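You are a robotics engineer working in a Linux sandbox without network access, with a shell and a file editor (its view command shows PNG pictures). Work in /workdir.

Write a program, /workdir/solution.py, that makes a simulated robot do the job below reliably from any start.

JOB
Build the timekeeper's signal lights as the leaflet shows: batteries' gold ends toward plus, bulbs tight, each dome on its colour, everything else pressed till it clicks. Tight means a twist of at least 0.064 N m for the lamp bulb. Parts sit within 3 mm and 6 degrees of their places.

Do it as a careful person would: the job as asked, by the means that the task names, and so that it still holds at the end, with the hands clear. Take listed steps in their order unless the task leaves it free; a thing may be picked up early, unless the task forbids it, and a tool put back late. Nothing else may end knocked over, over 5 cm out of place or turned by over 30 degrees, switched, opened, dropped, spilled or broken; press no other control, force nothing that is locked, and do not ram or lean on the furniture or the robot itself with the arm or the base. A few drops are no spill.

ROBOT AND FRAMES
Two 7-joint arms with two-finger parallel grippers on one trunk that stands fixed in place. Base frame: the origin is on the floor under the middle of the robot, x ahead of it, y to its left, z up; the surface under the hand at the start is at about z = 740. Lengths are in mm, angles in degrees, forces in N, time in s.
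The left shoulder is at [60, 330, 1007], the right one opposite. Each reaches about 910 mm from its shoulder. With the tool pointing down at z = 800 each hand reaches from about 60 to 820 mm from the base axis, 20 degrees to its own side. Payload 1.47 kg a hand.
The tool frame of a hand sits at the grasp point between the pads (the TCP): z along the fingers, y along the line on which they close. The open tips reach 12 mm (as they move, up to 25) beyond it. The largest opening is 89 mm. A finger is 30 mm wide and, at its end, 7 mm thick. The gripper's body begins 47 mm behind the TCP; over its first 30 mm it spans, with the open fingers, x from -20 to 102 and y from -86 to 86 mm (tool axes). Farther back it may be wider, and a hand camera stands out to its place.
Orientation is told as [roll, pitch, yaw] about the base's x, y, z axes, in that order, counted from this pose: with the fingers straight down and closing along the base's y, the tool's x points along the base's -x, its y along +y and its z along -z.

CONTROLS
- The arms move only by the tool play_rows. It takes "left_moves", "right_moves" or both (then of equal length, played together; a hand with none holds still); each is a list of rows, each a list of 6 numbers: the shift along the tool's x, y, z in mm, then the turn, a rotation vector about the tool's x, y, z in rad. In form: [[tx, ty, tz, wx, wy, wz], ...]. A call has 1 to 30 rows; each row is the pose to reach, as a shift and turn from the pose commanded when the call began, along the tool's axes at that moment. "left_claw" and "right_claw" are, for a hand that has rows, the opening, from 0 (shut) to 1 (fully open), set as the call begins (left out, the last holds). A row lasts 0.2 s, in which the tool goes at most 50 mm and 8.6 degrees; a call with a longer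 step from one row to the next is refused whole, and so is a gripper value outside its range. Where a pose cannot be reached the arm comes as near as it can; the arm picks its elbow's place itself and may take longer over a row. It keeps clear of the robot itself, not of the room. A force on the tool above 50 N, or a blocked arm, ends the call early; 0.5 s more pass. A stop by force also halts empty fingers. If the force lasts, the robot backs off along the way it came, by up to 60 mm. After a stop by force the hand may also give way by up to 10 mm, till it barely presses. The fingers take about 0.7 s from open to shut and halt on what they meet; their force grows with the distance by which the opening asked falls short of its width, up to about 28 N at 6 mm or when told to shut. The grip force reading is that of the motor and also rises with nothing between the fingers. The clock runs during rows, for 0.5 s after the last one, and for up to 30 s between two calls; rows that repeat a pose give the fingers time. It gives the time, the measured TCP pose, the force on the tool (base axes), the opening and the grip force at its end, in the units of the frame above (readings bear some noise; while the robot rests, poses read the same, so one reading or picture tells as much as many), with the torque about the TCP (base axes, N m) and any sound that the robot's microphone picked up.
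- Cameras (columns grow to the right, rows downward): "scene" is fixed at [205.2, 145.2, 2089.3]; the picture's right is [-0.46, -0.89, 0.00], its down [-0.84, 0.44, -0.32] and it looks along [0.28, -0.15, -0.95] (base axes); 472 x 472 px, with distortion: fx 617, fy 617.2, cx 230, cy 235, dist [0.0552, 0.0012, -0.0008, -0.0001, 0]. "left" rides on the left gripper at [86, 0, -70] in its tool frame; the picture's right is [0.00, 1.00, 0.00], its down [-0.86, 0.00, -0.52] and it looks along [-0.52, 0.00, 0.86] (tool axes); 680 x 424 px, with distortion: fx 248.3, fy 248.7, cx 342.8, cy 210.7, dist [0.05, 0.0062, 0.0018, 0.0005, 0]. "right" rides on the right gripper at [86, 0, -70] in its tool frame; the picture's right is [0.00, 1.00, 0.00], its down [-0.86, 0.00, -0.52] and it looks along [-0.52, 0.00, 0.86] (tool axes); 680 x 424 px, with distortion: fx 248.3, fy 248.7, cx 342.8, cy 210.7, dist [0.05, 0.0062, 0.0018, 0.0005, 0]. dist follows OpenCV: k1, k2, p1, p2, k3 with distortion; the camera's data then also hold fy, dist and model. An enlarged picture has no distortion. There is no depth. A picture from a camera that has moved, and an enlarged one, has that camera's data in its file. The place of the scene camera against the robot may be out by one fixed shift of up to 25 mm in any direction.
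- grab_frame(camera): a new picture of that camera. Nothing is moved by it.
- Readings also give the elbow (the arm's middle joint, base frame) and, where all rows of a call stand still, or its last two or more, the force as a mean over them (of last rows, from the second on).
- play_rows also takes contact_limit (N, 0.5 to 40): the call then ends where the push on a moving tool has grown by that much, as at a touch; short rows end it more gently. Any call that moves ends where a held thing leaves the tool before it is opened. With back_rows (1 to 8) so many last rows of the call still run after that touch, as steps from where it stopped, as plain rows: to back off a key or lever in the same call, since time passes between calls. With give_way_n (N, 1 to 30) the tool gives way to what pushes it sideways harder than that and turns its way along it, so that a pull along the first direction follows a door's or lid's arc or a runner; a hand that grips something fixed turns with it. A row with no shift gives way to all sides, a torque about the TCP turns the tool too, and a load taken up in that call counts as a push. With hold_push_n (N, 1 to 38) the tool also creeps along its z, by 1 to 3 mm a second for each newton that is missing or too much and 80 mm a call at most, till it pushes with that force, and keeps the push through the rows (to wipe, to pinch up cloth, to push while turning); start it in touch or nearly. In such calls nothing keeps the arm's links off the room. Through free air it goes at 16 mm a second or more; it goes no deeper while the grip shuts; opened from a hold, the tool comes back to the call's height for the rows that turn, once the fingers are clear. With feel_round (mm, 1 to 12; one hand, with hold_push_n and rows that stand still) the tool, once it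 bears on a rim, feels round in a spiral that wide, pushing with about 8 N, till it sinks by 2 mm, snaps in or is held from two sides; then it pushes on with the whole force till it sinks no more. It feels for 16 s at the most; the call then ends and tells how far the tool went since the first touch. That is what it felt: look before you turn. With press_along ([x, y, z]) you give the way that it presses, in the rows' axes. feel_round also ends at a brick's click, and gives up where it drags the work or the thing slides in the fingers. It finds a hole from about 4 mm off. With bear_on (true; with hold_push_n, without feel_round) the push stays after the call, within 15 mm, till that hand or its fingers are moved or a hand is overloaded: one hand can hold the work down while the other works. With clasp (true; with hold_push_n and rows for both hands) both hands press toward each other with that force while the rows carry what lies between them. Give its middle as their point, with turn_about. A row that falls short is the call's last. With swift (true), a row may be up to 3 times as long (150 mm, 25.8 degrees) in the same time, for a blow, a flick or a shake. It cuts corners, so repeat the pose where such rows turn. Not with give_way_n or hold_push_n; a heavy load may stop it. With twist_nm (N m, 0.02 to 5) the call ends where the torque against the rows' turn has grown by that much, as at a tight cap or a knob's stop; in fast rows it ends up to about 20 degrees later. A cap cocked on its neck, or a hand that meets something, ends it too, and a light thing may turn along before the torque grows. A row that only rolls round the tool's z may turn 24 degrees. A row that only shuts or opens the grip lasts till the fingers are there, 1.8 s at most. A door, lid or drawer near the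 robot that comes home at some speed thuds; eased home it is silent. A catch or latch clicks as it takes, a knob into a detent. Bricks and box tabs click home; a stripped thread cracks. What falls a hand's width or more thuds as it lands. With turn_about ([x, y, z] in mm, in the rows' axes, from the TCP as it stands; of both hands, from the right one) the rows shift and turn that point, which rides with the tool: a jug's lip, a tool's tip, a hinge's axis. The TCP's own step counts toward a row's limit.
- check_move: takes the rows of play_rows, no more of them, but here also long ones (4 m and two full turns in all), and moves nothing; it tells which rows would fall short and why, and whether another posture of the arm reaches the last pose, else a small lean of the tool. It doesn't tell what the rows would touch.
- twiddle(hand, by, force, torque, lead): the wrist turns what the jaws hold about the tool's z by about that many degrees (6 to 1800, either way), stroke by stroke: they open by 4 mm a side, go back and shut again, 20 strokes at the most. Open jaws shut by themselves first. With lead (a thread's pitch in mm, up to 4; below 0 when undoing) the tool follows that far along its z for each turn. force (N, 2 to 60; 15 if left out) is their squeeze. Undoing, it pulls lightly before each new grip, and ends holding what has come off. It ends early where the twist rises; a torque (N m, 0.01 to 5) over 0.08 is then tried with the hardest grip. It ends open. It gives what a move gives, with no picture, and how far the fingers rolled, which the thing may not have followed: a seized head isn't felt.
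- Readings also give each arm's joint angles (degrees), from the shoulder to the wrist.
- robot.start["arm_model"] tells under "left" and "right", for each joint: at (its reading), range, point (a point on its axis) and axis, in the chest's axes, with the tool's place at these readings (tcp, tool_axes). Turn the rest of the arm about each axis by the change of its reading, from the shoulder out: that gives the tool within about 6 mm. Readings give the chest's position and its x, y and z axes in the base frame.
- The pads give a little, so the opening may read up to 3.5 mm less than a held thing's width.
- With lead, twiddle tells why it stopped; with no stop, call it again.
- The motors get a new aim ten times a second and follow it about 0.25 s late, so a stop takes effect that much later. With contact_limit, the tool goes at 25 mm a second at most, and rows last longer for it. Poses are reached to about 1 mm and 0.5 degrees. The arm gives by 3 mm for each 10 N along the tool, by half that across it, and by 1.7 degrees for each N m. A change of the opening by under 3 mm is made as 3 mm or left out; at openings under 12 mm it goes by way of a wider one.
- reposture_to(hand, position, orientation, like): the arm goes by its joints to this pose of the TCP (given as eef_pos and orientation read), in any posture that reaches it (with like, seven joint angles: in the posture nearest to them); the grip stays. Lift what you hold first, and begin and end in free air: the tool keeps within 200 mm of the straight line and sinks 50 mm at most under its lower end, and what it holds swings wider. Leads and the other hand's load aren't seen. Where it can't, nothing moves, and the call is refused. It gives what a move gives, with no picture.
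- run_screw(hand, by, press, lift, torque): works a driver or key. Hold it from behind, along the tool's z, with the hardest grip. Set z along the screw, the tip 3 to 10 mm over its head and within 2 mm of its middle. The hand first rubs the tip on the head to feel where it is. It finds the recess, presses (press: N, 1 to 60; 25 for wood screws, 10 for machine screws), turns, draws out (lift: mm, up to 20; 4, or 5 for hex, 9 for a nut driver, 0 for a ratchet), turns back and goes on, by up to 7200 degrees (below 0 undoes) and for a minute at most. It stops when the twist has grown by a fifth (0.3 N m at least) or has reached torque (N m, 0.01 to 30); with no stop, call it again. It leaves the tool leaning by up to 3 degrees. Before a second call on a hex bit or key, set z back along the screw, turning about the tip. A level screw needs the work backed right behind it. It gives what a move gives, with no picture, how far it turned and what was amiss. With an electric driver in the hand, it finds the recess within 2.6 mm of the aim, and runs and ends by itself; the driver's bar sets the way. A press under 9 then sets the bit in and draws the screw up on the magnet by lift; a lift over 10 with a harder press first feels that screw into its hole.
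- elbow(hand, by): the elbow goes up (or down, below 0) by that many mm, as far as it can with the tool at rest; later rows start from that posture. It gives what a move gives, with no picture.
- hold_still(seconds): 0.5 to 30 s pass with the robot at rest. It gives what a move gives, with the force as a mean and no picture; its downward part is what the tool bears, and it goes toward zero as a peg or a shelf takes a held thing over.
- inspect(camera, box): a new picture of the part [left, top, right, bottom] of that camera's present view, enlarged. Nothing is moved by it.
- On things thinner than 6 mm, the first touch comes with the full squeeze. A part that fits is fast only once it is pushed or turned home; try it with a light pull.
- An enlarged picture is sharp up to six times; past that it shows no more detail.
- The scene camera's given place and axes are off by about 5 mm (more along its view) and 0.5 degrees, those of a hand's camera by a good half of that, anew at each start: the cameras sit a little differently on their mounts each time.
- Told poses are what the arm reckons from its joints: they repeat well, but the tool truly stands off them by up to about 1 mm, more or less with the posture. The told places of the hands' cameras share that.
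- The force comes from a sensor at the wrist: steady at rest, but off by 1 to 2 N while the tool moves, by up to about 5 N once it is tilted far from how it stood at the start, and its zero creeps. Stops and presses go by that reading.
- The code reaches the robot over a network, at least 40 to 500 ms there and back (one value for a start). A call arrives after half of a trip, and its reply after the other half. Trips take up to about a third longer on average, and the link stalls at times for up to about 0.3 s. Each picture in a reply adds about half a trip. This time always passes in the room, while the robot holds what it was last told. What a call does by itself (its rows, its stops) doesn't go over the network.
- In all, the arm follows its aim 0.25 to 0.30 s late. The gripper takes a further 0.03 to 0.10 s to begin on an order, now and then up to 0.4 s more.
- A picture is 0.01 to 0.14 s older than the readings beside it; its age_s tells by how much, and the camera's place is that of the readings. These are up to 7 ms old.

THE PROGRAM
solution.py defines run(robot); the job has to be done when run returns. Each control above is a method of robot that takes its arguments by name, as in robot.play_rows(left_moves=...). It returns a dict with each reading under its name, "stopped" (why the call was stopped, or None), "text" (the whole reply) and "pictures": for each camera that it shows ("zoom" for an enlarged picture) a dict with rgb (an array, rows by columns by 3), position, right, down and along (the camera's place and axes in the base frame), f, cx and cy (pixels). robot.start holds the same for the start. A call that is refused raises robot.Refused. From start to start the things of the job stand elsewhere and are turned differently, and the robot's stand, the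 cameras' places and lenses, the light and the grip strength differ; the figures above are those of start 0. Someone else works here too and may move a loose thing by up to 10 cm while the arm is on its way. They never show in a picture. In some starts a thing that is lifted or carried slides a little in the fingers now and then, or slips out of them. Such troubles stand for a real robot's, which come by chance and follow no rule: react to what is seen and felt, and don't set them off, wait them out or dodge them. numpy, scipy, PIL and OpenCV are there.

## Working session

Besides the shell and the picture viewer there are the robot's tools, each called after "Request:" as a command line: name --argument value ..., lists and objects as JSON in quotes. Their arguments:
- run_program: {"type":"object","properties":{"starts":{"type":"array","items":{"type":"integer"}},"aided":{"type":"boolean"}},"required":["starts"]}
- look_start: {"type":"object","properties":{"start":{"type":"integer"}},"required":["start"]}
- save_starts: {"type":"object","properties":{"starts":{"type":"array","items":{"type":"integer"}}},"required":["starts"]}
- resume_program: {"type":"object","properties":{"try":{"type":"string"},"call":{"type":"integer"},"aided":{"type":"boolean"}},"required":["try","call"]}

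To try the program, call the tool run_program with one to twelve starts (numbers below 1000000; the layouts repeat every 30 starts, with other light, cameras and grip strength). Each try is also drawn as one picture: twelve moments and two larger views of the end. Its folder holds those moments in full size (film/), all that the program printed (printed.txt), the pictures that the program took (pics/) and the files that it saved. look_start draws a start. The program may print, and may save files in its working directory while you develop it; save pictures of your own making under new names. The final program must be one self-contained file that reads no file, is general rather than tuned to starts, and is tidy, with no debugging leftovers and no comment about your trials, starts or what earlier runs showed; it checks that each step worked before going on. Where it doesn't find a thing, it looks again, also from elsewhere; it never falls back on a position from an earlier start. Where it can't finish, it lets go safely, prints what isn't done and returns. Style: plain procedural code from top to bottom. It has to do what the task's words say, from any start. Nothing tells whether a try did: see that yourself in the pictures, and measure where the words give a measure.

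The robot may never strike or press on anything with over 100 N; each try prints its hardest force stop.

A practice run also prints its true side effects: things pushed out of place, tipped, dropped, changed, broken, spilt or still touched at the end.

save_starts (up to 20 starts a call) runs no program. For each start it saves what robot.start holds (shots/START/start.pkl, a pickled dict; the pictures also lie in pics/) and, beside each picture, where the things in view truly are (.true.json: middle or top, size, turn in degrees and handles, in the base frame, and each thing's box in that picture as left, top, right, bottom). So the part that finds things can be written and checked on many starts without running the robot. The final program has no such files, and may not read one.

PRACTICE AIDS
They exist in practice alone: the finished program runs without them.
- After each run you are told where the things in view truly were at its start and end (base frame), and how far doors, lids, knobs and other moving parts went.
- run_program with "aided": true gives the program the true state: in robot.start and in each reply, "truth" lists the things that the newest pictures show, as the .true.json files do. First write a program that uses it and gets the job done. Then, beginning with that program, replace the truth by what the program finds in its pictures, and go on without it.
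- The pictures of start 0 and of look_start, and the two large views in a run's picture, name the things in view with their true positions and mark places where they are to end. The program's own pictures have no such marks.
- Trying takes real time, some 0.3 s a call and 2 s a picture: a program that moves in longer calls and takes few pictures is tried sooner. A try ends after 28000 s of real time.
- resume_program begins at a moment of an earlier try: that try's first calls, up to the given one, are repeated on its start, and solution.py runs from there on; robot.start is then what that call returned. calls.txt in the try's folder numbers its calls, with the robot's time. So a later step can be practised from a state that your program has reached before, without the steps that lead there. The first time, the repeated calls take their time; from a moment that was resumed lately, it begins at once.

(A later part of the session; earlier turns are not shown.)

```bash
cd /workdir; cat src/70_find.py src/80_plan.py
```

```text
# ---------------------------------------------------------------- finding the parts

ON_TABLE = (20, 20, 0.3, 0.3, 0.3, 20)
PROPPED = (20, 20, 4, 6, 6, 20)


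def resting(spot, heading, rest, level=TABLE):
    """The pose of a part that rests with its top leaning toward a heading."""
    return np.r_[spot[:2], level + rest[2]], turn(UP, heading) @ turn([0, 1, 0], rest[0]) @ turn(UP, rest[1])


def headings_of(kind, rest, step):
    """The headings that make a difference to a resting part."""
    return range(0, 360 if rest[0] % 180 else 180 if kind == "cover" else 1, step)


def is_over_case(spot, margin=0.0):
    return bool((np.abs(place(invert(world["case"]), spot)[:2]) < np.array([130, 78]) + margin).all())


def end_for_end(pose):
    return pose[0], pose[1] @ turn([1, 0, 0], 180)


def hollow_shows(view, kind, pose):
    """The share of the hollow's edge that the picture shows where it would be with that pose."""
    colour, any_edge = ("none", 0.09) if kind == "reflector" else ("shade", 0.0)
    _, on_edge, seen = fit_outline([view], pose, [KINDS[kind]["hollow"]], colour, (0.6,) * 6, (1.3, 1.1),
                                   any_edge=any_edge)
    return on_edge if seen > 0.6 else np.nan


def is_reversed(view, kind, pose):
    """Whether the picture shows that a part's ends are the other way round."""
    toward = facing(view, pose)
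    if kind == "battery":
        top, bottom = (sample(likeness(view, "amber") - likeness(view, "red"),
                              project(view, place(pose, lathe((end * 17, 9), (end * 20, 9))))).mean() for end in (1, -1))
        return top * (toward > -0.8) < bottom * (toward < 0.8)
    if "hollow" not in KINDS[kind] or abs(toward) < 0.35 or (kind == "reflector" and abs(toward) > 0.975):
        return False
    return hollow_shows(view, kind, end_for_end(pose)) > 0.42 if toward > 0 else hollow_shows(view, kind, pose) < 0.22


def blobs_of(view, colour):
    """The patches of that colour, with their glints and holes filled, whole and parted at their necks.

    Gives for each its mask, and a mask of where the picture can speak against a part that makes the patch.
    """
    pale, per_mm = colour in ("white", "grey"), view["f"] / (view["pose"][0][2] - TABLE)
    mask = likeness(view, colour) > (0.8 if pale else 0.5)
    if colour == "white":
        mask |= (likeness(view, "grey") > 0.35) & (likeness(view, "table") < 0.2)     # white in the shade
    mask = (mask * unhidden(view)).astype(np.uint8)
    glint = int((3 if pale else 6) * per_mm) | 1
    mask = cv2.morphologyEx(mask, cv2.MORPH_OPEN, np.ones((3, 3)))
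    mask = cv2.morphologyEx(mask, cv2.MORPH_CLOSE, cv2.getStructuringElement(cv2.MORPH_ELLIPSE, (glint, glint)))
    for contour in cv2.findContours(mask, cv2.RETR_EXTERNAL, cv2.CHAIN_APPROX_SIMPLE)[0]:
        if cv2.contourArea(contour) < 150:
            continue
        blob = cv2.drawContours(np.zeros_like(mask), [contour], -1, 1, -1)
        yield blob.astype(np.float32), unhidden(view)
        depth = cv2.distanceTransform(blob, cv2.DIST_L2, 5) / per_mm
        owners = max((cv2.distanceTransformWithLabels((depth < neck).astype(np.uint8), cv2.DIST_L2, 5)[1]
                      for neck in (10, 12.5, 15, 18)), key=np.max)
        for owner in range(1, owners.max() + 1) if owners.max() > 1 else ():
            yield (blob * (owners == owner)).astype(np.float32), unhidden(view) * (blob * (owners != owner) == 0)


def overlap(shape, blob):
    common = float(np.vdot(shape, blob))
    return common / (shape.sum() + blob.sum() - common)


def middle_of(mask):
    moments = cv2.moments(mask)
    return np.array([moments["m10"], moments["m01"]]) / max(moments["m00"], 1)


def body_points(kind, pose):
    return place(pose, np.vstack(KINDS[kind]["body"]))


def is_beside_something(kind, pose):
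    """Whether a part is so near to something else that it may be propped up by it."""
    others = [other for other in obstacles() if np.linalg.norm(other[0] - pose[0]) > 20]
    return distance_to(pose[0][None], others, 0)[0] < max(KINDS[kind]["half"]) + 4


def explain_blob(view, blob, telling, kind, colour, level):
    """The resting part that best accounts for a patch: its score and its pose."""
    def scored(pose, pieces, freedom):
        pose, on_edge, seen = fit_outline([view], pose, pieces, colour, freedom)
        return on_edge * overlap(silhouette(view, pose, pieces) * telling, blob) * ramp(seen, 0.4, 0.9), pose, pieces

    best, middle = (0.0, None, None), middle_of(blob)
    for rest in KINDS[kind]["rests"]:
        rough = resting(on_level(view, middle, level + rest[2]), 0, rest, level)
        for pieces in outlines_of(kind, view, rough):
            spot = on_level(view, middle, place(rough, np.vstack(pieces).mean(0))[2])
            if not 0.4 < silhouette(view, resting(spot, 0, rest, level), pieces).sum() / blob.sum() < 2.2:
                continue
            guesses = []
            for heading in headings_of(kind, rest, 12):
                p, R = resting(spot, heading, rest, level)
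                p += spot - on_level(view, middle_of(silhouette(view, (p, R), pieces) * telling), spot[2])
                guesses.append((overlap(silhouette(view, (p, R), pieces) * telling, blob), heading, (p, R)))
            for share, _, pose in sorted(guesses, reverse=True)[:3]:
                if share > 0.5:
                    score, *fit = scored(pose, pieces, ON_TABLE)
                    score *= 1 if rest is KINDS[kind]["rests"][0] else 0.9
                    best = max(best, (score, *fit), key=lambda fit: fit[0])
    score, pose, pieces = best
    if 0.1 < score < 0.6 and is_beside_something(kind, pose):
        better, propped, _ = scored(pose, pieces, PROPPED)
        if better > score + 0.15 and body_points(kind, propped)[:, 2].min() > TABLE - 3:
            score, pose = better - 0.15, propped
    return score, end_for_end(pose) if score >= 0.3 and is_reversed(view, kind, pose) else pose


def find_reflectors(view, level):
    """Reflectors mirror the table, so they are found by their round rims. Gives scores and poses."""
    likeness(view, "metal")
    tones, height = view["tones"], level + 16
    field, usable = 0, cv2.erode(charted(view, 1.0, height), np.ones((3, 3))) > 0.99
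    for tone, enough in ((tones["light"], 0.05), (tones["redness"] + tones["blueness"], 0.03)):
        slope = np.gradient(charted(view, cv2.GaussianBlur(tone, (0, 0), view["f"] / 500), height))
        slope = slope[0] + 1j * slope[1]
        field = field + slope ** 2 / (np.abs(slope) ** 2 + enough ** 2) * usable / 2
    across, along = np.mgrid[-40:41:2, -40:41:2]
    kernel = ring_kernel(19, 22) * np.exp(2j * np.arctan2(along, across))
    score = cv2.filter2D(field.real, -1, kernel.real) + cv2.filter2D(field.imag, -1, kernel.imag)
    found = []
    for cell in np.argwhere((score == cv2.dilate(score, np.ones((15, 15)))) & (score > 0.14)):
        pose, on_edge, seen = fit_outline([view], resting(CHART[tuple(cell)], 0, (0, 0, 8), level),
                                          [lathe((8, 20.5))], "metal", ON_TABLE, (2.5, 1.5, 1.2))
        inside = project(view, place(pose, lathe((-8, 2), (-8, 5), (-8, 8))))
        painted = sum(sample(likeness(view, colour), inside).mean() for colour in ("red and gold", "green", "wood"))
        painted += sample(likeness(view, "blue"), project(view, place(pose, lathe((2, 15), (5, 17))))).mean()
        found.append((on_edge * seen * ramp(-painted, -0.6, -0.2) * ramp(score[tuple(cell)], 0, 0.3), pose))
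    return [fit for fit in found if fit[0] > 0.48]


def near_rim(view, pose):
    return [lathe((math.copysign(8, facing(view, pose)), 20.5))]


def tipped_guesses(view, field, middle, level):
    """For every lean of a reflector: how well its edges can match a field of edges near a pixel, and its pose then."""
    body = KINDS["reflector"]["body"]
    per_mm = view["f"] / (view["pose"][0][2] - level - 20)
    shifts = lattice(range(-12, 13), range(-12, 13), [0])[:, :2] * per_mm
    for tilt in (10, 25, 38, 51, 64, 77, 90):
        rest = tilt, 0, 20.5 * math.sin(math.radians(tilt)) + 8 * math.cos(math.radians(tilt))
        for heading in range(0, 360, 15 if tilt > 30 else 45):
            pose = resting(on_level(view, middle, level + rest[2]), heading, rest, level)
            points, normals = map(np.vstack, zip(*(outline(view, pose, pieces, 32) for pieces in (body, near_rim(view, pose)))))
            doubled = (normals @ [1, 1j]) ** 2
            seen = sample(field, project(view, place(pose, points)) + shifts[:, None])
            match = seen[..., 0] @ doubled.real + seen[..., 1] @ doubled.imag
            yield match.max() / len(points), (on_level(view, middle + shifts[match.argmax()], pose[0][2]), pose[1])


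def find_tipped_reflectors(view, level, flat_ones):
    """Reflectors that lean or stand on their rims, found near grey patches by their edges. Gives scores and poses."""
    body, found = KINDS["reflector"]["body"], []
    down, across = np.gradient(cv2.GaussianBlur(view["rgb"].astype(np.float32), (0, 0), 1), axis=(0, 1))
    field = np.dstack([(across ** 2 - down ** 2).sum(2), (2 * across * down).sum(2)])
    field /= (across ** 2 + down ** 2).sum(2, keepdims=True) + 9
    field = cv2.GaussianBlur(field, (0, 0), 0.6 * view["f"] / (view["pose"][0][2] - level))
    for blob, _ in blobs_of(view, "grey"):
        spot = on_level(view, middle_of(blob), level + 16)
        if (any(score > 0.85 and np.linalg.norm(pose[0] - spot) < 25 for score, pose in flat_ones)
                or not 0.2 < blob.sum() / max(silhouette(view, (spot, np.eye(3)), body).sum(), 1) < 1.2):
            continue
        fits = []
        for _, pose in sorted(tipped_guesses(view, field, middle_of(blob), level), key=lambda guess: -guess[0])[:5]:
            pose, on_edge, seen = fit_outline([view], pose, body, "metal", (4, 4, 2, 3, 3, 5), (3, 2, 1.5, 1.2),
                                              any_edge=MIRRORED_EDGE)
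            _, on_rim, _ = fit_outline([view], pose, near_rim(view, pose), "none", (0.5,) * 6, (1.3,), any_edge=0.2)
            within = np.vdot(silhouette(view, pose, body), blob) / blob.sum()
            fits.append((on_edge * on_rim * ramp(within, 0.7, 0.95) * ramp(seen, 0.4, 0.9), pose))
        score, pose = max(fits, key=lambda fit: fit[0])
        if abs(pose[1][2, 2]) < 0.95:
            found.append((score, end_for_end(pose) if is_reversed(view, "reflector", pose) else pose))
    return found


def sight(view, sorts, level, tipped_too=True):
    """The parts of these kinds and colours that a picture shows resting at that level, each with a score."""
    found = []
    for kind, colour in sorts:
        if kind == "reflector":
            fits = find_reflectors(view, level)
            fits += find_tipped_reflectors(view, level, fits) if tipped_too else []
        else:
            fits = [explain_blob(view, *blob, kind, colour, level) for blob in blobs_of(view, colour)]
        for score, pose in fits:
            if score < 0.3 or is_over_case(pose[0]) != (level == DECK):
                continue
            shape = silhouette(view, pose, KINDS[kind]["body"])
            band = (cv2.dilate(shape, np.ones((15, 15))) - cv2.dilate(shape, np.ones((5, 5)))) * unhidden(view)
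            ground = np.vdot(band, likeness(view, "table") + likeness(view, "wood")) / band.sum()
            if level == DECK or ground > 0.25:
                found.append(dict(kind=kind, colour=colour, pose=pose, score=score))
    return sorted(found, key=lambda part: -part["score"])


def agreed(sightings):
    """Merges sightings from several pictures, the best supported first, one for each place."""
    for part in sightings:
        part["support"] = sum(other["score"] ** 2 for other in sightings
                              if (other["kind"], other["colour"]) == (part["kind"], part["colour"])
                              and np.linalg.norm(other["pose"][0] - part["pose"][0]) < 9)
    merged = []
    for part in sorted(sightings, key=lambda part: -part["support"] - part["score"]):
        if all(np.linalg.norm((other["pose"][0] - part["pose"][0])[:2]) > 24 for other in merged):
            merged.append(part)
    return merged


def patches(mask, close, clear):
    """Outlines in mm of the patches of a chart, with gaps and specks of these sizes taken out."""
    mask = cv2.morphologyEx(mask.astype(np.uint8), cv2.MORPH_CLOSE, np.ones((close // 2 | 1,) * 2))
    mask = cv2.morphologyEx(mask, cv2.MORPH_OPEN, np.ones((clear // 2 | 1,) * 2))
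    return [CHART[contour[:, 0, 1], contour[:, 0, 0]].astype(np.float32)
            for contour in cv2.findContours(mask, cv2.RETR_EXTERNAL, cv2.CHAIN_APPROX_NONE)[0]]


def find_obstacles(views):
    """Charts the bare table and notes what else stands on it: wooden holders, the leaflet's stand, cloth."""
    def share(colour, height):
        return (sum(charted(view, likeness(view, colour), height) for view in views)
                / np.maximum(sum(charted(view, 1.0, height) for view in views), 0.5))

    def standing(patch, height):
        middle, size, angle = cv2.minAreaRect(patch)
        return block((np.r_[middle, TABLE + height / 2], turn(UP, angle)), (size[0] / 2 + 2, size[1] / 2 + 2, height / 2))

    world["bare"] = np.max([charted(view, likeness(view, "table"), TABLE) for view in views], 0) > 0.6
    seen = np.max([charted(view, 1.0, TABLE) for view in views], 0)
    world["blocks"] = []
    for patch in patches(share("wood", TABLE + 12) > 0.4, 16, 20):
        length = max(cv2.minAreaRect(patch)[1])
        if length < 220:
            world["blocks"].append(standing(patch, 20 if length > 145 else 10))
    for patch in patches(share("blue", TABLE + 20) > 0.4, 16, 50):
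        if not is_over_case(np.r_[patch.mean(0), 0], 30) and abs(patch[:, 1].mean()) > 450:
            world["blocks"].append(standing(patch, 70))
    hidden = (seen > 0.9) & ~world["bare"] & (np.abs(CHART[..., 1]) < 540) & (CHART[..., 0] > 600)
    known = case_blocks() + [piece for part in world["parts"] for piece in part_blocks(part)] + world["blocks"]
    hidden &= distance_to(np.dstack([CHART, np.full(hidden.shape, TABLE + 15)]), known) > 10
    sheets = [patch for patch in patches(hidden, 10, 30) if np.ptp(patch[:, 1]) > 200]
    if sheets:
        hull = cv2.convexHull(max(sheets, key=cv2.contourArea))
        corners = cv2.approxPolyDP(hull, 7, True)[:, 0]
        ends = np.stack([corners, np.roll(corners, -1, 0)], 1)
        start, end = ends[np.argmax(ends[:, 0, 1] - ends[:, 1, 1])]
        axes = turn(UP, heading_of(end - start) + 90) @ turn([0, 1, 0], 35)
        middle = np.r_[(start + end) / 2, TABLE] + axes @ [90, 0, 162]
        world["blocks"].append(block((middle, axes), (94, np.linalg.norm(end - start) / 2 + 12, 166)))


# ---------------------------------------------------------------- planning grips

PITCHED = np.array([tilted(0, pitch) for pitch in range(-165, 181, 15)])
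RELAY_COST = 45
HOVER = {"battery": 32, "cover": 42, "cap": 26, "reflector": 32, "bulb": 32, "dome": 70}    # clear over the seat


def width_of(part):
    return 2 * KINDS[part["kind"]]["half"][1]


def grip_openings(part):
    """The opening on the part, and the one at which the fingers come and go."""
    return width_of(part), width_of(part) + 14


def rolls_of(part):
    """The turns about its own axis that leave a part looking the same."""
    return np.arange(0, 360, 180 if part["kind"] == "cover" else 15)


def ways_to_lay(part):
    """The ways of resting that are steady enough for putting a part down."""
    rests = KINDS[part["kind"]]["rests"]
    return rests[:1] if part["kind"] in ("battery", "bulb") else [rest for rest in rests if not rest[1]]


def way_off(R):
    """For tool axes: the steepest way up that does not sweep the open fingers across what lies between them."""
    return unit(UP - R[..., 1] * R[..., 2:, 1])


def room_for_hand(p, R, openings, blocks):
    """For rows of tool poses: the clearance beyond the least that the pads and the rest of the hand need."""
    spare = np.inf
    for opening in openings:
        pieces = hand_pieces(opening)
        spare = np.minimum(spare, clearance(p, R, np.vstack(pieces[:2]), blocks) - 2)
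        spare = np.minimum(spare, clearance(p, R, np.vstack(pieces[2:]), blocks) - 7)
    return spare


def pose_costs(hand, p, R, spare, above=60):
    """What speaks against each tool pose: tight room, and a strained arm there or that far above."""
    costs = np.where(spare >= 0, np.maximum(6 - spare, 0) * 2, np.inf)
    for height in (0, above):
        rows = np.isfinite(costs)
        if rows.any():
            costs[rows] += inverse(hand, p[rows] + way_off(R[rows]) * height, R[rows])[1] / 2
    return costs


def grip_options(part, pose, lean_cost, above=60):
    """Tries every grip on a part that has this pose.

    A grip is a pitch of the tool against the part and a seat of the pads on it; a roll about the part's axis is free.
    Gives for each hand the least cost of each grip, and the tool's places and axes that have it.
    """
    kind = KINDS[part["kind"]]
    seats = [(over, shift, 3 * rank + abs(shift) * 0.7) for rank, over in enumerate(kind["over"])
             for shift in ((0, -7, 7) if rank else (0,))]
    offsets = np.array([[shift, 0, tip_length(width_of(part)) - over] for over, shift, _ in seats])
    R = np.repeat((pose[1] @ turn(UP, rolls_of(part)) @ PITCHED[:, None])[:, None], len(seats), 1)
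    p = place(pose, [0, 0, kind["grip"]]) - (R @ offsets[:, None, :, None])[..., 0]
    lean, bank = angle_between(R[..., 2], -UP), np.abs(angle_between(R[..., 1], UP) - 90)
    plain = lean * lean_cost + bank * 0.8 + np.array(seats)[:, 2:]
    rows = (lean < 66) & (bank < 33)
    spare = room_for_hand(p[rows], R[rows], grip_openings(part), obstacles(part))
    options = {}
    for hand in HANDS:
        costs = np.full(rows.shape, np.inf)
        costs[rows] = plain[rows] + pose_costs(hand, p[rows], R[rows], spare, above)
        best = (*np.indices(rows.shape[:2]), costs.argmin(2))
        options[hand] = costs[best].ravel(), p[best].reshape(-1, 3), R[best].reshape(-1, 3, 3)
    return options


def best_transfer(takes, gives):
    """The cheapest hand and grip for two sets of options: the cost, the hand, and the tool's two poses."""
    plans = []
    for hand in gives:
        (take, *start), (give, *end) = takes[hand], gives[hand]
        grip = np.argmin(take + give)
        plans.append(dict(cost=take[grip] + give[grip], hand=hand, take=(start[0][grip], start[1][grip]),
                          give=(end[0][grip], end[1][grip])))
    return min(plans, key=lambda plan: plan["cost"])


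def strains(spots):
    """For each hand, how far these places lie outside its easy reach."""
    return [np.maximum(np.abs(np.linalg.norm((spots - arm[hand]["points"][0])[..., :2], axis=-1) - 500) - 110, 0)
            for hand in HANDS]


def free_spots(part):
    """Bare places for putting a part down, within easy reach of both hands or of one."""
    bare = cv2.distanceTransform(world["bare"].astype(np.uint8), cv2.DIST_L2, 5)[::5, ::5] * 2
    spots = np.dstack([CHART[::5, ::5], np.full(bare.shape, TABLE + 15)])
    room = np.minimum(bare, distance_to(spots, obstacles(part), 0)) - max(KINDS[part["kind"]]["half"])
    strain = strains(spots)
    chosen = []
    for cost in (strain[0] + strain[1], strain[0], strain[1]):
        cost = cost * 0.3 + np.maximum(75 - room, 0) + 0.02 * np.linalg.norm(spots - part["pose"][0], axis=2)
        cost[room < 12] = np.inf
        for spot in chosen:
            cost[np.linalg.norm(spots - spot, axis=2) < 100] = np.inf
        if np.isfinite(cost.min()):
            chosen.append(spots[np.unravel_index(cost.argmin(), cost.shape)])
    return chosen


def plan_relay(part, takes, gives):
    """Plans to lay a part down where and how it can best be taken to its seat."""
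    best = dict(cost=np.inf)
    for spot, rest in itertools.product(free_spots(part), ways_to_lay(part)):
        for heading in headings_of(part["kind"], rest, 45):
            pose = resting(spot, heading, rest)
            there = grip_options(part, pose, 0.3)
            plan = best_transfer(takes, there)
            plan["cost"] += RELAY_COST + min(best_transfer(there, gives)["cost"], 400 + rest[0])
            if plan["cost"] < best["cost"]:
                best = dict(plan, goal=pose, to_seat=False)
    return best


def plan_transfer(part, seat, relays=None):
    """Plans a part's way to its seat, or failing that to a better place on the table."""
    takes, gives = grip_options(part, part["pose"], 0.3), grip_options(part, seat, 0.5, HOVER[part["kind"]] + 30)
    plan = dict(best_transfer(takes, gives), goal=seat, to_seat=True)
    if distance_to(body_points(part["kind"], part["pose"]), obstacles(part), 0).min() < -3.5:
        plan["cost"] += 4 * RELAY_COST      # It must be propped up in a way that the picture did not tell.
    if relays is not None and plan["cost"] > (RELAY_COST + 45) * (1 + relays):
        plan = min(plan, plan_relay(part, takes, gives), key=lambda plan: plan["cost"])
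    return plan


def plan_from_above(point, beyond, openings, part, most_lean, headings=range(0, 360, 15)):
    """A hand and a tool pose, as upright as the reach allows, with a point on a part that far beyond the TCP."""
    plans = []
    for hand in HANDS:
        outward = unit((point - arm[hand]["points"][0]) * [1, 1, 0])
        trials = list(itertools.product(np.linspace(0, most_lean, 6), headings))
        R = np.array([turn(np.cross(outward, UP), lean) @ tilted(heading, 0) for lean, heading in trials])
        p = point - R[:, :, 2] * beyond
        costs = pose_costs(hand, p, R, room_for_hand(p, R, openings, obstacles(part)))
        costs += np.array(trials)[:, 0] * 40 / most_lean + 8 * (hand != link["working"])
        costs += 0.03 * angle_between(R[:, :, 0], aim[hand][1][:, 0])
        plans.append((costs.min(), hand, (p[costs.argmin()], R[costs.argmin()])))
    cost, hand, pose = min(plans, key=lambda plan: plan[:2])
    if not np.isfinite(cost):
        raise Setback("no hand can reach the %s from above" % part["kind"])
    return hand, pose


def seat_pose(kind, spot):
    """Where a part sits in the end; a battery has its gold end toward the plus signs."""
    return compose(world["case"], (np.array(spot, float), turn([0, 1, 0], 90 if kind == "battery" else 0)))
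```

```bash
cd /workdir; sed -n 1,290p src/90_job.py
```

```text
# ---------------------------------------------------------------- keeping track of things

SURVEYS = ((0, 230), (45, 340), (-55, 120), (-20, 460))    # how far ahead and aside the cameras go


def set_case(pose):
    world["case"] = np.r_[pose[0][:2], 0], turn(UP, heading_of(pose[1][:, 0]))
    for part in world["parts"]:
        if part["seat"]:
            part["pose"] = seat_pose(part["kind"], part["seat"])


def loose_parts(kind, colour):
    return [part for part in world["parts"] if (part["kind"], part["colour"]) == (kind, colour) and not part["seat"]]


def chart_table(views):
    """Notes the loose parts and the obstacles that these pictures show."""
    world["parts"] = [part for part in world["parts"] if part["seat"]]
    missing = [step[:2] for step in STEPS if all(part["seat"] != step[2] for part in world["parts"])]
    for level, tipped_too in ((TABLE, False), (TABLE, True), (DECK, True)):
        sorts = list(dict.fromkeys(missing))
        for part in agreed([part for view in views for part in sight(view, sorts, level, tipped_too)]):
            apart = all(np.linalg.norm(other["pose"][0] - part["pose"][0]) > (22 if level == TABLE else 15)
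                        for other in world["parts"])
            if (part["kind"], part["colour"]) in missing and apart:
                missing.remove((part["kind"], part["colour"]))
                world["parts"].append(dict(part, seat=None))
    find_obstacles(views)


def survey(ahead, aside):
    """Pictures of the whole table from above."""
    views, axes = [], tilted(0, 16)
    for hand, side in (("right", -1), ("left", 1)):
        for x in (420, 590, 760):
            travel(hand, (np.array([x + ahead, aside * side, 1160]) - axes @ CAMERA_AT, axes))
            views.append(enlarged(hand, [124, 0, 560, 272]))
    return views


def ring_views(hand):
    """Pictures of the rings with the hand turned three ways."""
    rings = place(world["case"], [[x, y, DECK] for x, y in SOCKETS.values()])
    outward, views = unit((rings[1] - arm[hand]["points"][0]) * [1, 1, 0]), []
    for side, distance, slants in ((-80, 190, (-12, 0)), (0, 260, (0, 12, 24)), (80, 190, (-12, 0))):
        headings = heading_of(outward) + side + np.array([-20, 0, 20])
        for nearer in (0, 60, 120):
            try:
                go_to_view(rings[1] - outward * nearer, [hand], distance, headings, slants)
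            except Setback:
                continue
            views.append(picture_of(hand, rings, 40))
            break
    return views


def get_bearings():
    """Finds the case, calibrates the cameras on it and charts the table."""
    for hand in HANDS[::-1]:
        park(hand)
    views = []
    for ahead, aside in SURVEYS:
        views += survey(ahead, aside)
        world["case"] = find_case(views)
        if world["case"]:
            break
    else:
        raise Setback("the case is nowhere to be seen")
    chart_table(views)
    calibrate(ring_views("left") + ring_views("right"))
    chart_table([corrected(view, mount[view["hand"]]) for view in views])


def chart_again(kind, colour, at_least):
    """Charts the table anew from at least that many surveys, and from more till a loose part of that kind shows."""
    views = []
    for count, (ahead, aside) in enumerate(SURVEYS, 1):
        views += survey(ahead, aside)
        if count >= at_least:
            update_case(views)
            chart_table(views)
            if max((part["score"] for part in loose_parts(kind, colour)), default=0) > 0.55:
                break
    world["stale"] = False


def mask_known_parts(view):
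    """Marks as hidden what the seated and the held parts cover in a picture."""
    in_sight = [(part["pose"], part) for part in world["parts"] if part["seat"]]
    in_sight += [(compose(view["tool"], pose), part) for part, pose in held.values()]
    for pose, part in in_sight:
        cover = cv2.dilate(silhouette(view, pose, KINDS[part["kind"]]["body"]), np.ones((5, 5)))
        view["unhidden"] = unhidden(view) * (1 - cover)


def update_case(views):
    """Fits the case to its rings; searches the pictures for it if they are not where they were. Tells how it went."""
    for view in views:
        mask_known_parts(view)
    pose, on_edge, seen = fit_outline(views, world["case"], RINGS, "ring", (5, 5, 0.5, 0.001, 0.001, 0.7), (5, 3, 2, 1.2))
    if on_edge < 0.6 or seen * len(views) < 0.12:
        rough = find_case(views)
        pose, on_edge, seen = fit_case(views, rough, (7, 4, 2.5, 1.5, 1.2)) if rough else (None, 0, 0)
        if on_edge < 0.6 or seen * len(views) < 0.4:
            return False
    set_case(pose)
    return True


def look_at_case(hand):
    rings = place(world["case"], [[x, y, DECK] for x, y in SOCKETS.values()])
    return update_case([picture_of(hand, rings, 40)])


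def fit_loose(views, part, pose, reaches):
    """Fits a loose part as it rests or, if that is clearly better, as propped up by what is beside it."""
    fit = fit_part(views, part, pose, (3, 3, 0.3, 0.3, 0.3, 4), reaches=reaches)
    if is_beside_something(part["kind"], pose):
        propped = fit_part(views, part, pose, (3, 3, 4, 6, 6, 4), reaches=reaches)
        if propped[1] > fit[1] + 0.1 and body_points(part["kind"], propped[0])[:, 2].min() > TABLE - 2:
            return propped
    return fit


def find_again(view, part):
    """The pose of a loose part in a close picture; None if it does not show there."""
    mask_known_parts(view)
    kind, before = part["kind"], part["pose"]
    levels = (TABLE, DECK) if is_over_case(before[0], 60) else (TABLE,)
    found = [seen for level in levels for seen in sight(view, [(kind, part["colour"])], level)
             if all(other is part or np.linalg.norm(other["pose"][0] - seen["pose"][0]) > 15 for other in world["parts"])]
    pose, on_edge, in_view = fit_loose([view], part, before, (6, 4, 2.5, 1.5, 1.2))
    if part["score"] > 0.5 and on_edge * in_view > 0.65:
        found.append(dict(pose=pose, score=0.6 * on_edge * in_view))
    if not found:
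        return None
    pose = max(found, key=lambda seen: seen["score"] - np.linalg.norm(seen["pose"][0] - before[0]) / 150)["pose"]
    if "hollow" in KINDS[kind] and pose[1][:, 2] @ before[1][:, 2] < -0.7:
        pose = end_for_end(pose)
    return end_for_end(pose) if is_reversed(view, kind, pose) else pose


def locate(part):
    """Takes a close look at a loose part from above or, if it does not show, from aslant. Gives the picture."""
    misses = 0
    for _ in range(5):
        before = part["pose"]
        hand = go_to_view(before[0], HANDS, 200 + 60 * misses, slants=SLANTS[misses * 3:], part=part)
        view = picture_of(hand, before[0], 55 + 70 * misses + max(KINDS[part["kind"]]["half"]))
        part["pose"] = find_again(view, part) or before
        if part["pose"] is before:
            misses += 1
            if misses > 1:
                break
        elif np.linalg.norm(part["pose"][0] - before[0]) < 30 and abs(part["pose"][1][:, 2] @ before[1][:, 2]) > 0.7:
            part["pose"] = fit_loose([view], part, part["pose"], (3, 2, 1.2))[0]
            return view
    world["stale"] = True
    raise Setback("the %s is not where it was" % part["kind"])


# ---------------------------------------------------------------- taking and placing

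def is_gripping(hand, part):
    return -5 < reading[hand + "_opening"] - width_of(part) < 8


def check_grip(hand):
    if not is_gripping(hand, held[hand][0]):
        raise Setback("the %s has slipped out" % held[hand][0]["kind"])


def part_picture(hand, part, pose, margin=14):
    corners = lattice((-1, 1), (-1, 1), (-1, 1)) * KINDS[part["kind"]]["half"]
    return picture_of(hand, place(pose, corners), margin)


def take(part, plan, top_view):
    """Takes a part up with the planned grip, after a last look at it between the open fingers."""
    hand, (p, R) = plan["hand"], plan["take"]
    grip = compose(invert(part["pose"]), (p, R))
    set_opening(hand, grip_openings(part)[1] + 6)
    travel(hand, (p + way_off(R) * 50, R))
    views = [top_view, part_picture(hand, part, part["pose"])]
    pose, _, _ = fit_loose(views, part, part["pose"], (6, 4, 2.5))
    pose, on_edge, _ = fit_part(views[1:], part, pose, (2, 2, 0.3, 0.3, 0.3, 2), reaches=(4, 2.5, 1.5, 1.2))
    if on_edge < 0.4:
        raise Setback("the %s is not between the fingers" % part["kind"])
    part["pose"] = pose
    if is_reversed(views[1], part["kind"], pose):
        part["pose"] = end_for_end(pose)
        raise Setback("the %s lies the other way round" % part["kind"])
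    p, R = compose(pose, grip)
    move(hand, (p + way_off(R) * 40, R), opening=grip_openings(part)[1], rest=2)
    stopped = move(hand, (p, R), step=4, contact_limit=6)
    if stopped and not is_at(hand, (p, R), 2.5):
        world["stale"] = True
        raise Setback("the fingers met something beside the %s" % part["kind"])
    play(hand, [aim[hand]] * 4, 0)
    if not is_gripping(hand, part):
        raise Setback("the fingers did not close on the %s" % part["kind"])
    pose_in_hand = compose(invert(tool_pose(hand)), pose)
    pose_in_hand[0][1] = 0
    held[hand] = part, pose_in_hand
    move(hand, raised(aim[hand], 50), step=12)
    check_grip(hand)


def fit_in_hand(view, part, pose):
    """A held part's pose and score, trying places farther down and other pitches in case it has slid."""
    view["unhidden"] = cv2.erode(np.ones(view["rgb"].shape[:2], np.float32), np.ones((7, 7)), borderValue=0)
    axes, pose = view["tool"][1], compose(view["tool"], pose)
    down = unit(-axes[2] * [1, 0, 1] + [0, 0, 0.3])
    best = -1, None
    for drop, pitch in ((0, 0), (4, 0), (8, 0), (13, 0), (-4, 0), (0, -10), (0, 10), (0, -22), (0, 22), (6, -12), (6, 12)):
        doubt = (0.04 + 0.004 * abs(drop)) * (drop != 0) + (0.09 + 0.007 * abs(pitch)) * (pitch != 0)
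        freedom = (2, 1, 2, 0.7, 4, 0.7) if pitch else (1.2, 1, 1.2, 0.7, 1, 0.7)
        start = nudged(pose, np.r_[down * drop, 0, pitch, 0], axes)
        found, on_edge, _ = fit_part([view], part, start, freedom, reaches=(3.5, 2.5, 1.5, 1.2), axes=axes, any_edge=0.12)
        best = max(best, (on_edge - doubt, found), key=lambda fit: fit[0])
    return best[1], best[0]


def look_in_hand(hand):
    """Measures how the held part sits between the fingers."""
    check_grip(hand)
    part, pose = held[hand]
    view = part_picture(hand, part, compose(tool_pose(hand), pose))
    found, score = fit_in_hand(view, part, pose)
    if score < 0.3:
        raise Setback("the %s does not show clearly in the hand" % part["kind"])
    if is_reversed(view, part["kind"], found):
        found = end_for_end(found)
    held[hand] = part, compose(invert(view["tool"]), found)


def tool_for(hand, goal, axes):
    """The tool pose, nearest to these axes, that puts the held part at its goal."""
    part, pose = held[hand]
    carried = axes @ pose[1]
    if part["kind"] == "cover":
        wanted = goal[1] @ turn(UP, 0 if carried[:, 0] @ goal[1][:, 0] > 0 else 180)
    else:
        wanted = Rotation.align_vectors([goal[1][:, 2]], [carried[:, 2]])[0].as_matrix() @ carried
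    return compose((goal[0], wanted), invert(pose))


def let_go(hand):
    """Opens the fingers and draws them off upward."""
    part, pose = held.pop(hand)
    part["pose"] = compose(tool_pose(hand), pose)
    play(hand, [raised(aim[hand], 0.3)] * 4, grip_openings(part)[1])
    p, R = aim[hand]
    move(hand, (p + way_off(R) * 45, R), step=10)


def lay_down(hand, goal, axes):
    part = held[hand][0]
    travel(hand, raised(tool_for(hand, goal, axes), 40))
    look_in_hand(hand)
    move(hand, raised(tool_for(hand, goal, axes), 10), step=10)
    move(hand, raised(tool_for(hand, goal, axes), -4), step=1.2, contact_limit=4)
    let_go(hand)
    part["pose"] = goal


def height_over(hand, goal):
    return (compose(tool_pose(hand), held[hand][1])[0] - goal[0])[2]


def downward(hand):
    return (aim[hand][1].T @ -UP).tolist()


def ease_off(hand):
    """Lets the tool give way till it hardly presses."""
    play(hand, [aim[hand]] * 8, hold_push_n=1.5, give_way_n=2, press_along=downward(hand))


def make_sure_of_case(hand):
    """Finds the case from where the hand is or, if its rings are hidden there, from a better place."""
    if look_at_case(hand):
        return
    back = aim[hand]
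    if not look_at_case(go_to_view(place(world["case"], [*SOCKETS["amber"], DECK]), [hand], 240)):
        world["stale"] = True
        raise Setback("the case's rings are not where they were")
```

```bash
cd /workdir; sed -n 290,560p src/90_job.py; cat dev/hook.py dev/x_drop.py dev/x_multi.py
```

```text
        raise Setback("the case's rings are not where they were")
    travel(hand, back)


def line_up(hand, spot, axes):
    """Brings the held part over its seat, by pictures of both. Gives the tool's pose with the part seated."""
    kind = held[hand][0]["kind"]
    for find_case_with in (make_sure_of_case, look_at_case):
        find_case_with(hand)
        look_in_hand(hand)
        p, R = tool_for(hand, seat_pose(kind, spot), axes)
        if (room_for_hand(p[None] + UP, R[None], grip_openings(held[hand][0])[:1], obstacles())[0] < -2.5
                or rotation_between(R, axes) > 45):
            raise Setback("the %s sits too badly in the fingers" % kind)
        if np.linalg.norm((p - aim[hand][0])[:2]) > 15 or rotation_between(R, aim[hand][1]) > 10:
            travel_above(hand, (p, R), HOVER[kind] + 45, HOVER[kind])
        move(hand, raised((p, R), HOVER[kind]), step=10, rest=2)
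    return p, R


def set_in_seat(hand, spot, axes):
    """Lowers the held part into its seat and lets go once it bears there."""
    part = held[hand][0]
    kind = part["kind"]
    usual, highest = {"battery": (9.5, 11.5), "bulb": (8.5, 10.5)}.get(kind, (3.5, 3.5))
    travel_above(hand, tool_for(hand, seat_pose(kind, spot), axes), HOVER[kind] + 45, HOVER[kind])
    for _ in range(2):
        seated = line_up(hand, spot, axes)
        goal, world["clicks"] = seat_pose(kind, spot), 0
        bears = move(hand, raised(seated, -6), step=(HOVER[kind] + 6) / 24, contact_limit=5)
        check_grip(hand)
        if height_over(hand, goal) > usual and not world["clicks"]:
            play(hand, [aim[hand]] * 5, hold_push_n=12, feel_round=4, press_along=downward(hand))
        if np.linalg.norm(reading[hand + "_ft_force"]) > 4.5:
            ease_off(hand)
        check_grip(hand)
        if world["clicks"] or (bears and height_over(hand, goal) <= highest):
            let_go(hand)
            part.update(seat=spot, pose=goal, presses=0)
            return
        move(hand, raised(aim[hand], HOVER[kind] + 20 - height_over(hand, goal)), step=10)
    raise Setback("the %s does not go into its seat" % kind)


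def drag_clear(part):
    """Drags a part that cannot be gripped toward more room, with the shut finger tips on its top."""
    body = body_points(part["kind"], part["pose"])
    top = body[body[:, 2] > body[:, 2].max() - 0.6].mean(0)
    ways = turn(UP, np.arange(0, 360, 15))[:, :, 0]
    merit = sum(np.minimum(distance_to(body + ways[:, None] * far, obstacles(part), 0).min(1), 25) for far in (10, 20, 30))
    merit -= 0.25 * np.ptp(body @ ways.T, axis=0) + 0.6 * np.min(strains(top + ways * 30), 0)
    merit -= 30 * (part["kind"] == "cover") * ways @ part["pose"][1][:, 2]     # On its side, it is to topple upright.
    way = ways[merit.argmax()]
    hand, pose = plan_from_above(top, tip_length(0), [0], part, 45, heading_of(way) + np.array([0, 180, 30, -30, 150, 210]))
    set_opening(hand, 0)
    travel(hand, raised(pose, 40))
    move(hand, raised(pose, 15), step=10)
    move(hand, raised(pose, -6), step=2, contact_limit=3)
    p, R = aim[hand]
    stroke = np.linspace(0, 25 + 0.8 * (top[2] - TABLE), 20)
    play(hand, [(p + way * far, R) for far in stroke], hold_push_n=4, press_along=downward(hand))
    move(hand, raised(aim[hand], 45), step=5)
    set_opening(hand, 60)
    part["pose"] = part["pose"][0] + way * 28, part["pose"][1]


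def bring(kind, colour, spot):
    """Takes a loose part of that kind to its seat, by way of the table if it needs another grip."""
    parts = loose_parts(kind, colour)
    if not parts:
        world["stale"] = True
        raise Setback("no loose %s is to be seen" % kind)
    part = parts[0]
    if len(parts) > 1:
        part = min(parts, key=lambda part: (part["score"] < 0.55, plan_transfer(part, seat_pose(kind, spot))["cost"]))
    for relays in range(4):
        top_view = locate(part)
        plan = plan_transfer(part, seat_pose(kind, spot), relays)
        if not np.isfinite(plan["cost"]):
            drag_clear(part)
            continue
        take(part, plan, top_view)
        if plan["to_seat"]:
            set_in_seat(plan["hand"], spot, plan["give"][1])
            return part
        lay_down(plan["hand"], plan["goal"], plan["give"][1])
    raise Setback("no grip takes the %s to its seat" % kind)


# ---------------------------------------------------------------- fastening

def shows_in_seat(hand, part):
    look_at_case(hand)
    seat = part["pose"]
    view = part_picture(hand, part, seat)
    if part["kind"] == "dome":
        ring = silhouette(view, seat, [lathe((-33.5, 34))])
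        view["unhidden"] = unhidden(view) * (1 - ring)
    pose, on_edge, _ = fit_part([view], part, raised(seat, 2), (3, 3, 2, 2, 2, 2))
    off = pose[0] - seat[0]
    return (on_edge > 0.48 and np.linalg.norm(off[:2]) < 4.5 and off[2] < 11
            and angle_between(pose[1][:, 2], seat[1][:, 2]) < 14)


def check_in_seat(hand, part):
    """Looks whether a part stands in its seat, and once more from elsewhere before it counts as loose again."""
    if shows_in_seat(hand, part):
        return
    if not shows_in_seat(go_to_view(part["pose"][0], part=part), part):
        part["seat"], world["stale"] = None, True
    raise Setback("the %s did not show in its seat" % part["kind"])


def press_home(part):
    """Presses on a part's top with the shut finger tips, till it clicks."""
    height = KINDS[part["kind"]]["half"][1 if part["kind"] == "battery" else 2]
    hand, pose = plan_from_above(raised(part["pose"], height)[0], tip_length(0), [0], part, 16)
    set_opening(hand, 70)
    travel(hand, raised(pose, 50))
    check_in_seat(hand, part)
    pose = raised(part["pose"], height)[0] - pose[1][:, 2] * tip_length(0), pose[1]
    move(hand, raised(pose, 16), opening=0, step=8, rest=3)
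    move(hand, raised(pose, -3), step=1.6, contact_limit=5)
    for force in (15, 27, 38, 38):
        if not world["clicks"]:
            play(hand, [aim[hand]] * 9, hold_push_n=force, give_way_n=2, press_along=downward(hand))
    ease_off(hand)
    move(hand, raised(aim[hand], 40), step=10)
    aim[hand] = tool_pose(hand)
    if not world["clicks"]:
        part["presses"] += 1
        if part["presses"] > 2:
            part["seat"] = None     # It is to be taken up and set in anew.
        raise Setback("the %s did not click" % part["kind"])


def holds_twist(hand):
    """Grips the bulb and turns it on slowly. Tells whether the twist rose well past what counts as tight."""
    p, R = aim[hand]
    play(hand, [(p, R)] * 4, 0)
    stopped = play(hand, [(p, R @ turn(UP, angle)) for angle in np.arange(0.5, 12.1, 0.5)], twist_nm=0.09)
    gripped = 24 < reading[hand + "_opening"] < 31
    play(hand, [aim[hand]] * 4, 42)
    return bool(stopped) and gripped


def screw_tight(part):
    """Grips the standing bulb from above and turns it till the twist is well past what counts as tight."""
    height = KINDS["bulb"]["grip"] + 13
    hand, pose = plan_from_above(raised(part["pose"], height)[0], 0, (28, 42), part, 4)
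    set_opening(hand, 60)
    travel(hand, raised(pose, 50))
    check_in_seat(hand, part)
    pose = raised(part["pose"], height)[0], pose[1]
    move(hand, raised(pose, 30), opening=40, step=10, rest=2)
    if move(hand, pose, step=4, contact_limit=6):
        raise Setback("the fingers met something beside the bulb")
    tight = False
    for _ in range(3):
        if not tight:
            reply = call("twiddle", hand=hand, by=900, force=15, torque=0.08, lead=2.5)
            aim[hand] = tool_pose(hand)
            tight = "torque asked" in str(reply["stopped"]) and holds_twist(hand)
    move(hand, raised(aim[hand], 45), step=10)
    if not tight:
        raise Setback("the bulb did not come tight")


def recover():
    """After a setback: puts down what is still held and lifts the hand clear."""
    hand = link["working"]
    if hand is None:
        return
    aim[hand] = tool_pose(hand)
    if hand in held and not is_gripping(hand, held[hand][0]):
        del held[hand]
        world["stale"] = True
    if hand not in held and reading[hand + "_finger_force"] > 5 and reading[hand + "_opening"] > 5:
        set_opening(hand, min(reading[hand + "_opening"] + 12, FULL_OPENING))
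    move(hand, raised(aim[hand], max(10, 900 - aim[hand][0][2])), step=12)
    if hand in held:
        put_aside(hand)


def place_aside(hand):
    """A free place for the held part, as near to a way that it rests as the grip allows: its pose and the tool's."""
    part, pose = held[hand]
    goals = [resting(spot, heading, rest) for spot in free_spots(part) for rest in ways_to_lay(part)
             for heading in range(0, 360, 45)]
    if not goals:
        return None
    tools = [compose((goal[0], goal[1] @ turn(UP, roll)), invert(pose)) for goal in goals for roll in rolls_of(part)]
    p, R = (np.array(x) for x in zip(*tools))
    drop = np.maximum(1 - room_for_hand(p, R, grip_openings(part), []), 0)
    p += UP * drop[:, None]
    lean = angle_between(R[:, :, 2], -UP)
    spare = np.where(lean < 80, room_for_hand(p, R, grip_openings(part), obstacles()), -1)
    costs = pose_costs(hand, p, R, spare) + 0.4 * lean + 40 * np.abs(R[:, 2, 1]) + 4 * drop
    best = costs.argmin()
    return (goals[best // len(rolls_of(part))], (p[best], R[best])) if np.isfinite(costs[best]) else None


def put_aside(hand):
    """Lays the held part gently on a free place or, failing that, right below the hand."""
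    part, aside = held[hand][0], place_aside(hand)
    if aside:
        travel(hand, raised(aside[1], 40))
    move(hand, raised(aim[hand], -55 if aside else TABLE - aim[hand][0][2]), step=2.3, contact_limit=4)
    let_go(hand)
    if aside:
        part["pose"] = aside[0]
    else:
        world["stale"] = True


def carry_out(kind, colour, spot):
    """One step of the leaflet, tried again after setbacks."""
    world["mishaps"] = []
    for attempt in range(10):
        try:
            if attempt:
                recover()
            if world["stale"]:
                chart_again(kind, colour, 1 + attempt // 3)
            part = next((part for part in world["parts"] if part["seat"] == spot), None)
            part = part or bring(kind, colour, spot)
            if kind == "bulb":
                screw_tight(part)
            elif kind == "reflector":
                check_in_seat(link["working"], part)
            elif not world["clicks"]:
                press_home(part)
            return
        except (Setback, link["robot"].Refused, ValueError) as trouble:
            print("Setback:", trouble)
            world["mishaps"].append(link["goal"])
    raise Setback("the %s could not be fitted" % kind)


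def run(robot):
    begin(robot)
    left_to_do = list(STEPS)
    try:
        get_bearings()
        while left_to_do:
            carry_out(*left_to_do[0])
            del left_to_do[0]
    except (Setback, robot.Refused) as trouble:
        print("Stopped:", trouble)
        print("Not done:", ", ".join(step[0] for step in left_to_do))
    try:
        recover()
        if link["working"]:
            park(link["working"])
    except (Setback, robot.Refused) as trouble:
        print("The hand could not be parked:", trouble)


# ======================= dev hook (not part of the final program)
import pickle, time, os, sys, copy, traceback
np.set_printoptions(precision=1, suppress=True, linewidth=200)
DEV = dict(n=0, truth=[], t0=time.time(), shots=[], step=0, clock=0)
_log = open('log.txt', 'w')
def LOG(*a):
    print(*a, file=_log, flush=True)
NAMES = {'battery': 'battery', 'cover': 'cover', 'cap': 'cap', 'reflector': 'reflector', 'bulb': 'bulb', 'dome': 'dome'}
def _true(part, pose):
    c = [t for t in DEV['truth'] if t['name'].split()[-1] == part['kind']]
    if not c: return None
    return min(c, key=lambda t: np.linalg.norm(pose[0] - t['centre']))
def _cmp(part, pose):
    t = _true(part, pose)
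    return '' if t is None else 'est-true %s tilt %s' % (pose[0] - t['centre'], t.get('tilt'))
_call = call
def call(control, **a):
    who = [f.name for f in traceback.extract_stack()[:-1] if f.name[0] != '_' and f.name not in ('call', 'play', 'move', 'wrapped', 'run', 'carry_out', 'glide', 'reposture')][-2:]
    try:
        r = _call(control, **a)
    except link['robot'].Refused as e:
        LOG('  #%d+ %s REFUSED %s' % (DEV['n'], control, str(e)[:150]), a if control == 'reposture_to' else ''); raise
    DEV['n'] += 1
    if r.get('truth') is not None and r.get('pictures'): DEV['truth'] = r['truth']
    DEV['clock'] = r.get('clock', DEV['clock'])
    if control != 'inspect':
        h = a.get('hand') or ('left' if 'left_moves' in a else 'right')
        extra = [l[:110] for l in r['text'].split('\n') if l.startswith(('heard', 'stopped', 'the ', 'fingers', 'strokes')) or 'reach' in l]
        opts = {k: v for k, v in a.items() if k in ('hold_push_n', 'contact_limit', 'feel_round')}
        if 'twist_nm' in a or 'holds_twist' in who: opts['T'] = reading[h + '_ft_torque']
        LOG('  #%d %.0fs %s %s %s %s F%s op %.1f %s %s J%s' % (DEV['n'], DEV['clock'], '/'.join(who), control[:4], h[0], np.array(reading[h + '_eef_pos']), np.array(reading[h + '_ft_force']), reading[h + '_opening'], opts or '', extra or '', ','.join('%d' % x for x in reading[h + '_joint angles'])))
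        if 'thud' in r['text'] or 'crack' in r['text'] or 'passed its limit' in r['text']: print('  [%d] %s %s' % (DEV['n'], who[-1], extra))
    return r
def _bare(v):
    return dict({k: v[k] for k in ('hand', 'told', 'tool', 'opening', 'f', 'centre', 'pose')}, png=cv2.imencode('.png', v['rgb'])[1])
_enl = enlarged
def enlarged(hand, box):
    v = _enl(hand, box)
    who = [f.name for f in traceback.extract_stack()[:-1] if f.name not in ('wrapped', 'picture_of', 'part_picture')]
    pickle.dump(dict(view=_bare(v), who=who[-1], by=who[-2], n=DEV['n'], truth=DEV['truth'], held=held, parts=world['parts'], case=world['case'], part=DEV.get('part'), step=DEV['step']), open('v%04d.pkl' % DEV['n'], 'wb'))
    return v
def _wrap(name, before=None, after=None):
    f = globals()[name]
    def wrapped(*a, **k):
        b = before(*a, **k) if before else None
        r = f(*a, **k)
        if after: after(r, b, *a, **k)
        return r
    globals()[name] = wrapped
def _fit_after(r, b, views, part, pose, freedom, **k):
    LOG('    fit %s %s d%s rot %.1f edge %.2f seen %.2f %s' % (traceback.extract_stack()[-3].name, part['kind'], (r[0][0] - pose[0]) @ k.get('axes', np.eye(3)), angle_between(r[0][1][:, 2], pose[1][:, 2]), r[1], r[2], _cmp(part, r[0])))
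_wrap('fit_part', None, _fit_after)
def _case_after(r, b, views):
    t = [t for t in DEV['truth'] if t['name'] == 'signal case']
    LOG('    case ok=%s d%s dyaw %.2f' % (r, (world['case'][0] - b[0])[:2], heading_of(b[1].T @ world['case'][1][:, 0])), (world['case'][0] - t[0]['centre'])[:2] if t else '')
_wrap('update_case', lambda views: world['case'], _case_after)
def _plan_after(r, b, part, seat, relays=None):
    if relays is not None: LOG('  PLAN', part['kind'], part['pose'][0], 'cost %.0f' % r['cost'], r['hand'], 'to_seat', r['to_seat'], 'lean %.0f/%.0f' % (angle_between(r['take'][1][:, 2], -UP), angle_between(r['give'][1][:, 2], -UP)), r['goal'][0])
_wrap('plan_transfer', None, _plan_after)
_wrap('height_over', None, lambda r, b, hand, goal: LOG('    height over %.1f' % r))
_wrap('locate', lambda part: DEV.update(part=part))
_wrap('check_in_seat', lambda hand, part: DEV.update(part=part))
_wrap('chart_table', None, lambda r, b, views: LOG('  CHART', [(p['kind'][:3], p['pose'][0][:2].round().tolist(), round(p['score'], 2)) for p in world['parts'] if not p['seat']]))
_wrap('calibrate', None, lambda r, b, views: LOG('  CAL', len(views), mount))
def _step_before(kind, colour, spot):
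    DEV['step'] = STEPS.index((kind, colour, spot))
    LOG('STEP', DEV['step'], kind, colour, 'call', DEV['n'], 'real %.0f' % (time.time() - DEV['t0']))
    pickle.dump(dict(world=world, held=held, aim=aim, arm=arm, mount=mount, reading=reading, working=link['working'], n=DEV['n'], lens={h: {k: link['lens'][h][k] for k in ('f', 'cx', 'cy', 'rgb')} for h in HANDS}), open('state%d.pkl' % DEV['step'], 'wb'))
_wrap('carry_out', _step_before)
_print = print
def print(*a, **k):
    if 'file' not in k:
        _print('[%d/%d]' % (DEV['step'], DEV['n']), *a); _print('!!!', *a, file=_log, flush=True)
    else: _print(*a, **k)
_run = run
def run(robot):
    if 'RESUME' in globals():
        st = pickle.load(open('/workdir/runs/%s/state%d.pkl' % RESUME[:2], 'rb'))
        for k in ('world', 'held', 'aim', 'arm', 'mount', 'reading'): globals()[k].update(st[k])
        link.update(robot=robot, lens=st['lens'], working=st['working'], goal=None); DEV['n'] = st['n']
        for step in STEPS[RESUME[1]:RESUME[2]]: carry_out(*step)
    else: _run(robot)
    print('end clock %.0f real %.0f' % (DEV['clock'], time.time() - DEV['t0']))

# drop injection: every part is let go once, 50 to 115 mm over where it lay
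def inject(probability, seed):
    rng, done = np.random.default_rng(seed), set()
    def after(r, b, part, plan, top_view):
        if DEV['step'] in done: return
        done.add(DEV['step'])
        if rng.random() > probability: return
        hand = plan['hand']; more = rng.choice([8, 15, 40, 65])
        move(hand, raised(aim[hand], more), step=12, rest=0)
        play(hand, [raised(aim[hand], 3 * k) for k in range(1, 5)], width_of(part) + 6)
        play(hand, [aim[hand]] * 3, 0)
        print('INJECTED drop of', part['kind'], 'from', 50 + more, 'at', part['pose'][0])
        check_grip(hand)
    _wrap('take', None, after)

def layout_of(robot):
    return min(range(30), key=lambda s: np.linalg.norm(np.subtract(pickle.load(open('/workdir/shots/%d/start.pkl' % s, 'rb'))['left_eef_pos'], robot.start['left_eef_pos'])))
def shoot(part):
    views = []
    h = heading_of(part['pose'][1][:, 2]) if abs(part['pose'][1][2, 2]) < 0.9 else 0
    for dist, headings, slants in ((380, range(0, 360, 30), (0, 12)), (200, (h - 20, h, h + 20), (24, 36)), (200, (h + 160, h + 180, h + 200), (24, 36)), (200, range(0, 360, 30), (0,))):
        try: hand = go_to_view(part['pose'][0], [link['working']], dist, headings, slants, part)
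        except Setback as e: print(e); continue
        views.append(picture_of(hand, part['pose'][0], 55 + max(KINDS[part['kind']]['half'])) if dist < 300 else enlarged(hand, [124, 0, 560, 272]))
    t = _true(part, part['pose'])
    print(part['kind'], 'believed', part['pose'][0], 'tilt %.0f' % angle_between(part['pose'][1][:, 2], UP), 'true', t and (t['centre'], t['tilt'], t['yaw']), 'h %.0f' % h)
    if t: part['pose'] = np.r_[t['centre'][:2], part['pose'][0][2]], part['pose'][1]
    return views[-1]
def x_cover(rests):
    global fit_part, is_reversed
    part = loose_parts('cover', 'white')[0]
    top = locate(part)
    keep = fit_part, is_reversed
    fit_part = lambda views, part, pose, freedom, **k: (pose, 1, 1)
    is_reversed = lambda *a: False
    for rest in rests:
        takes, best = grip_options(part, part['pose'], 0.3), dict(cost=np.inf)
        for spot in free_spots(part):
            for heading in range(0, 360, 45):
                goal = resting(spot, heading, rest)
                plan = best_transfer(takes, grip_options(part, goal, 0.3))
                if plan['cost'] < best['cost']: best = dict(plan, goal=goal)
        print(rest, 'cost', best['cost'], *([] if 'goal' not in best else [angle_between(best[k][1][:, 2], -UP) for k in ('take', 'give')]))
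        if 'goal' not in best: break
        take(part, best, top)
        lay_down(best['hand'], best['goal'], best['give'][1])
        top = shoot(part)
    fit_part, is_reversed = keep
_full = run
def run(robot):
    s = layout_of(robot); print('layout', s, os.getcwd())
    if s in DROPS:
        inject(1.0, s); return _full(robot)
    if s not in SPECIAL: return _full(robot)
    begin(robot); get_bearings()
    try: SPECIAL[s]()
    except Setback as e: print('SETBACK', e)
```

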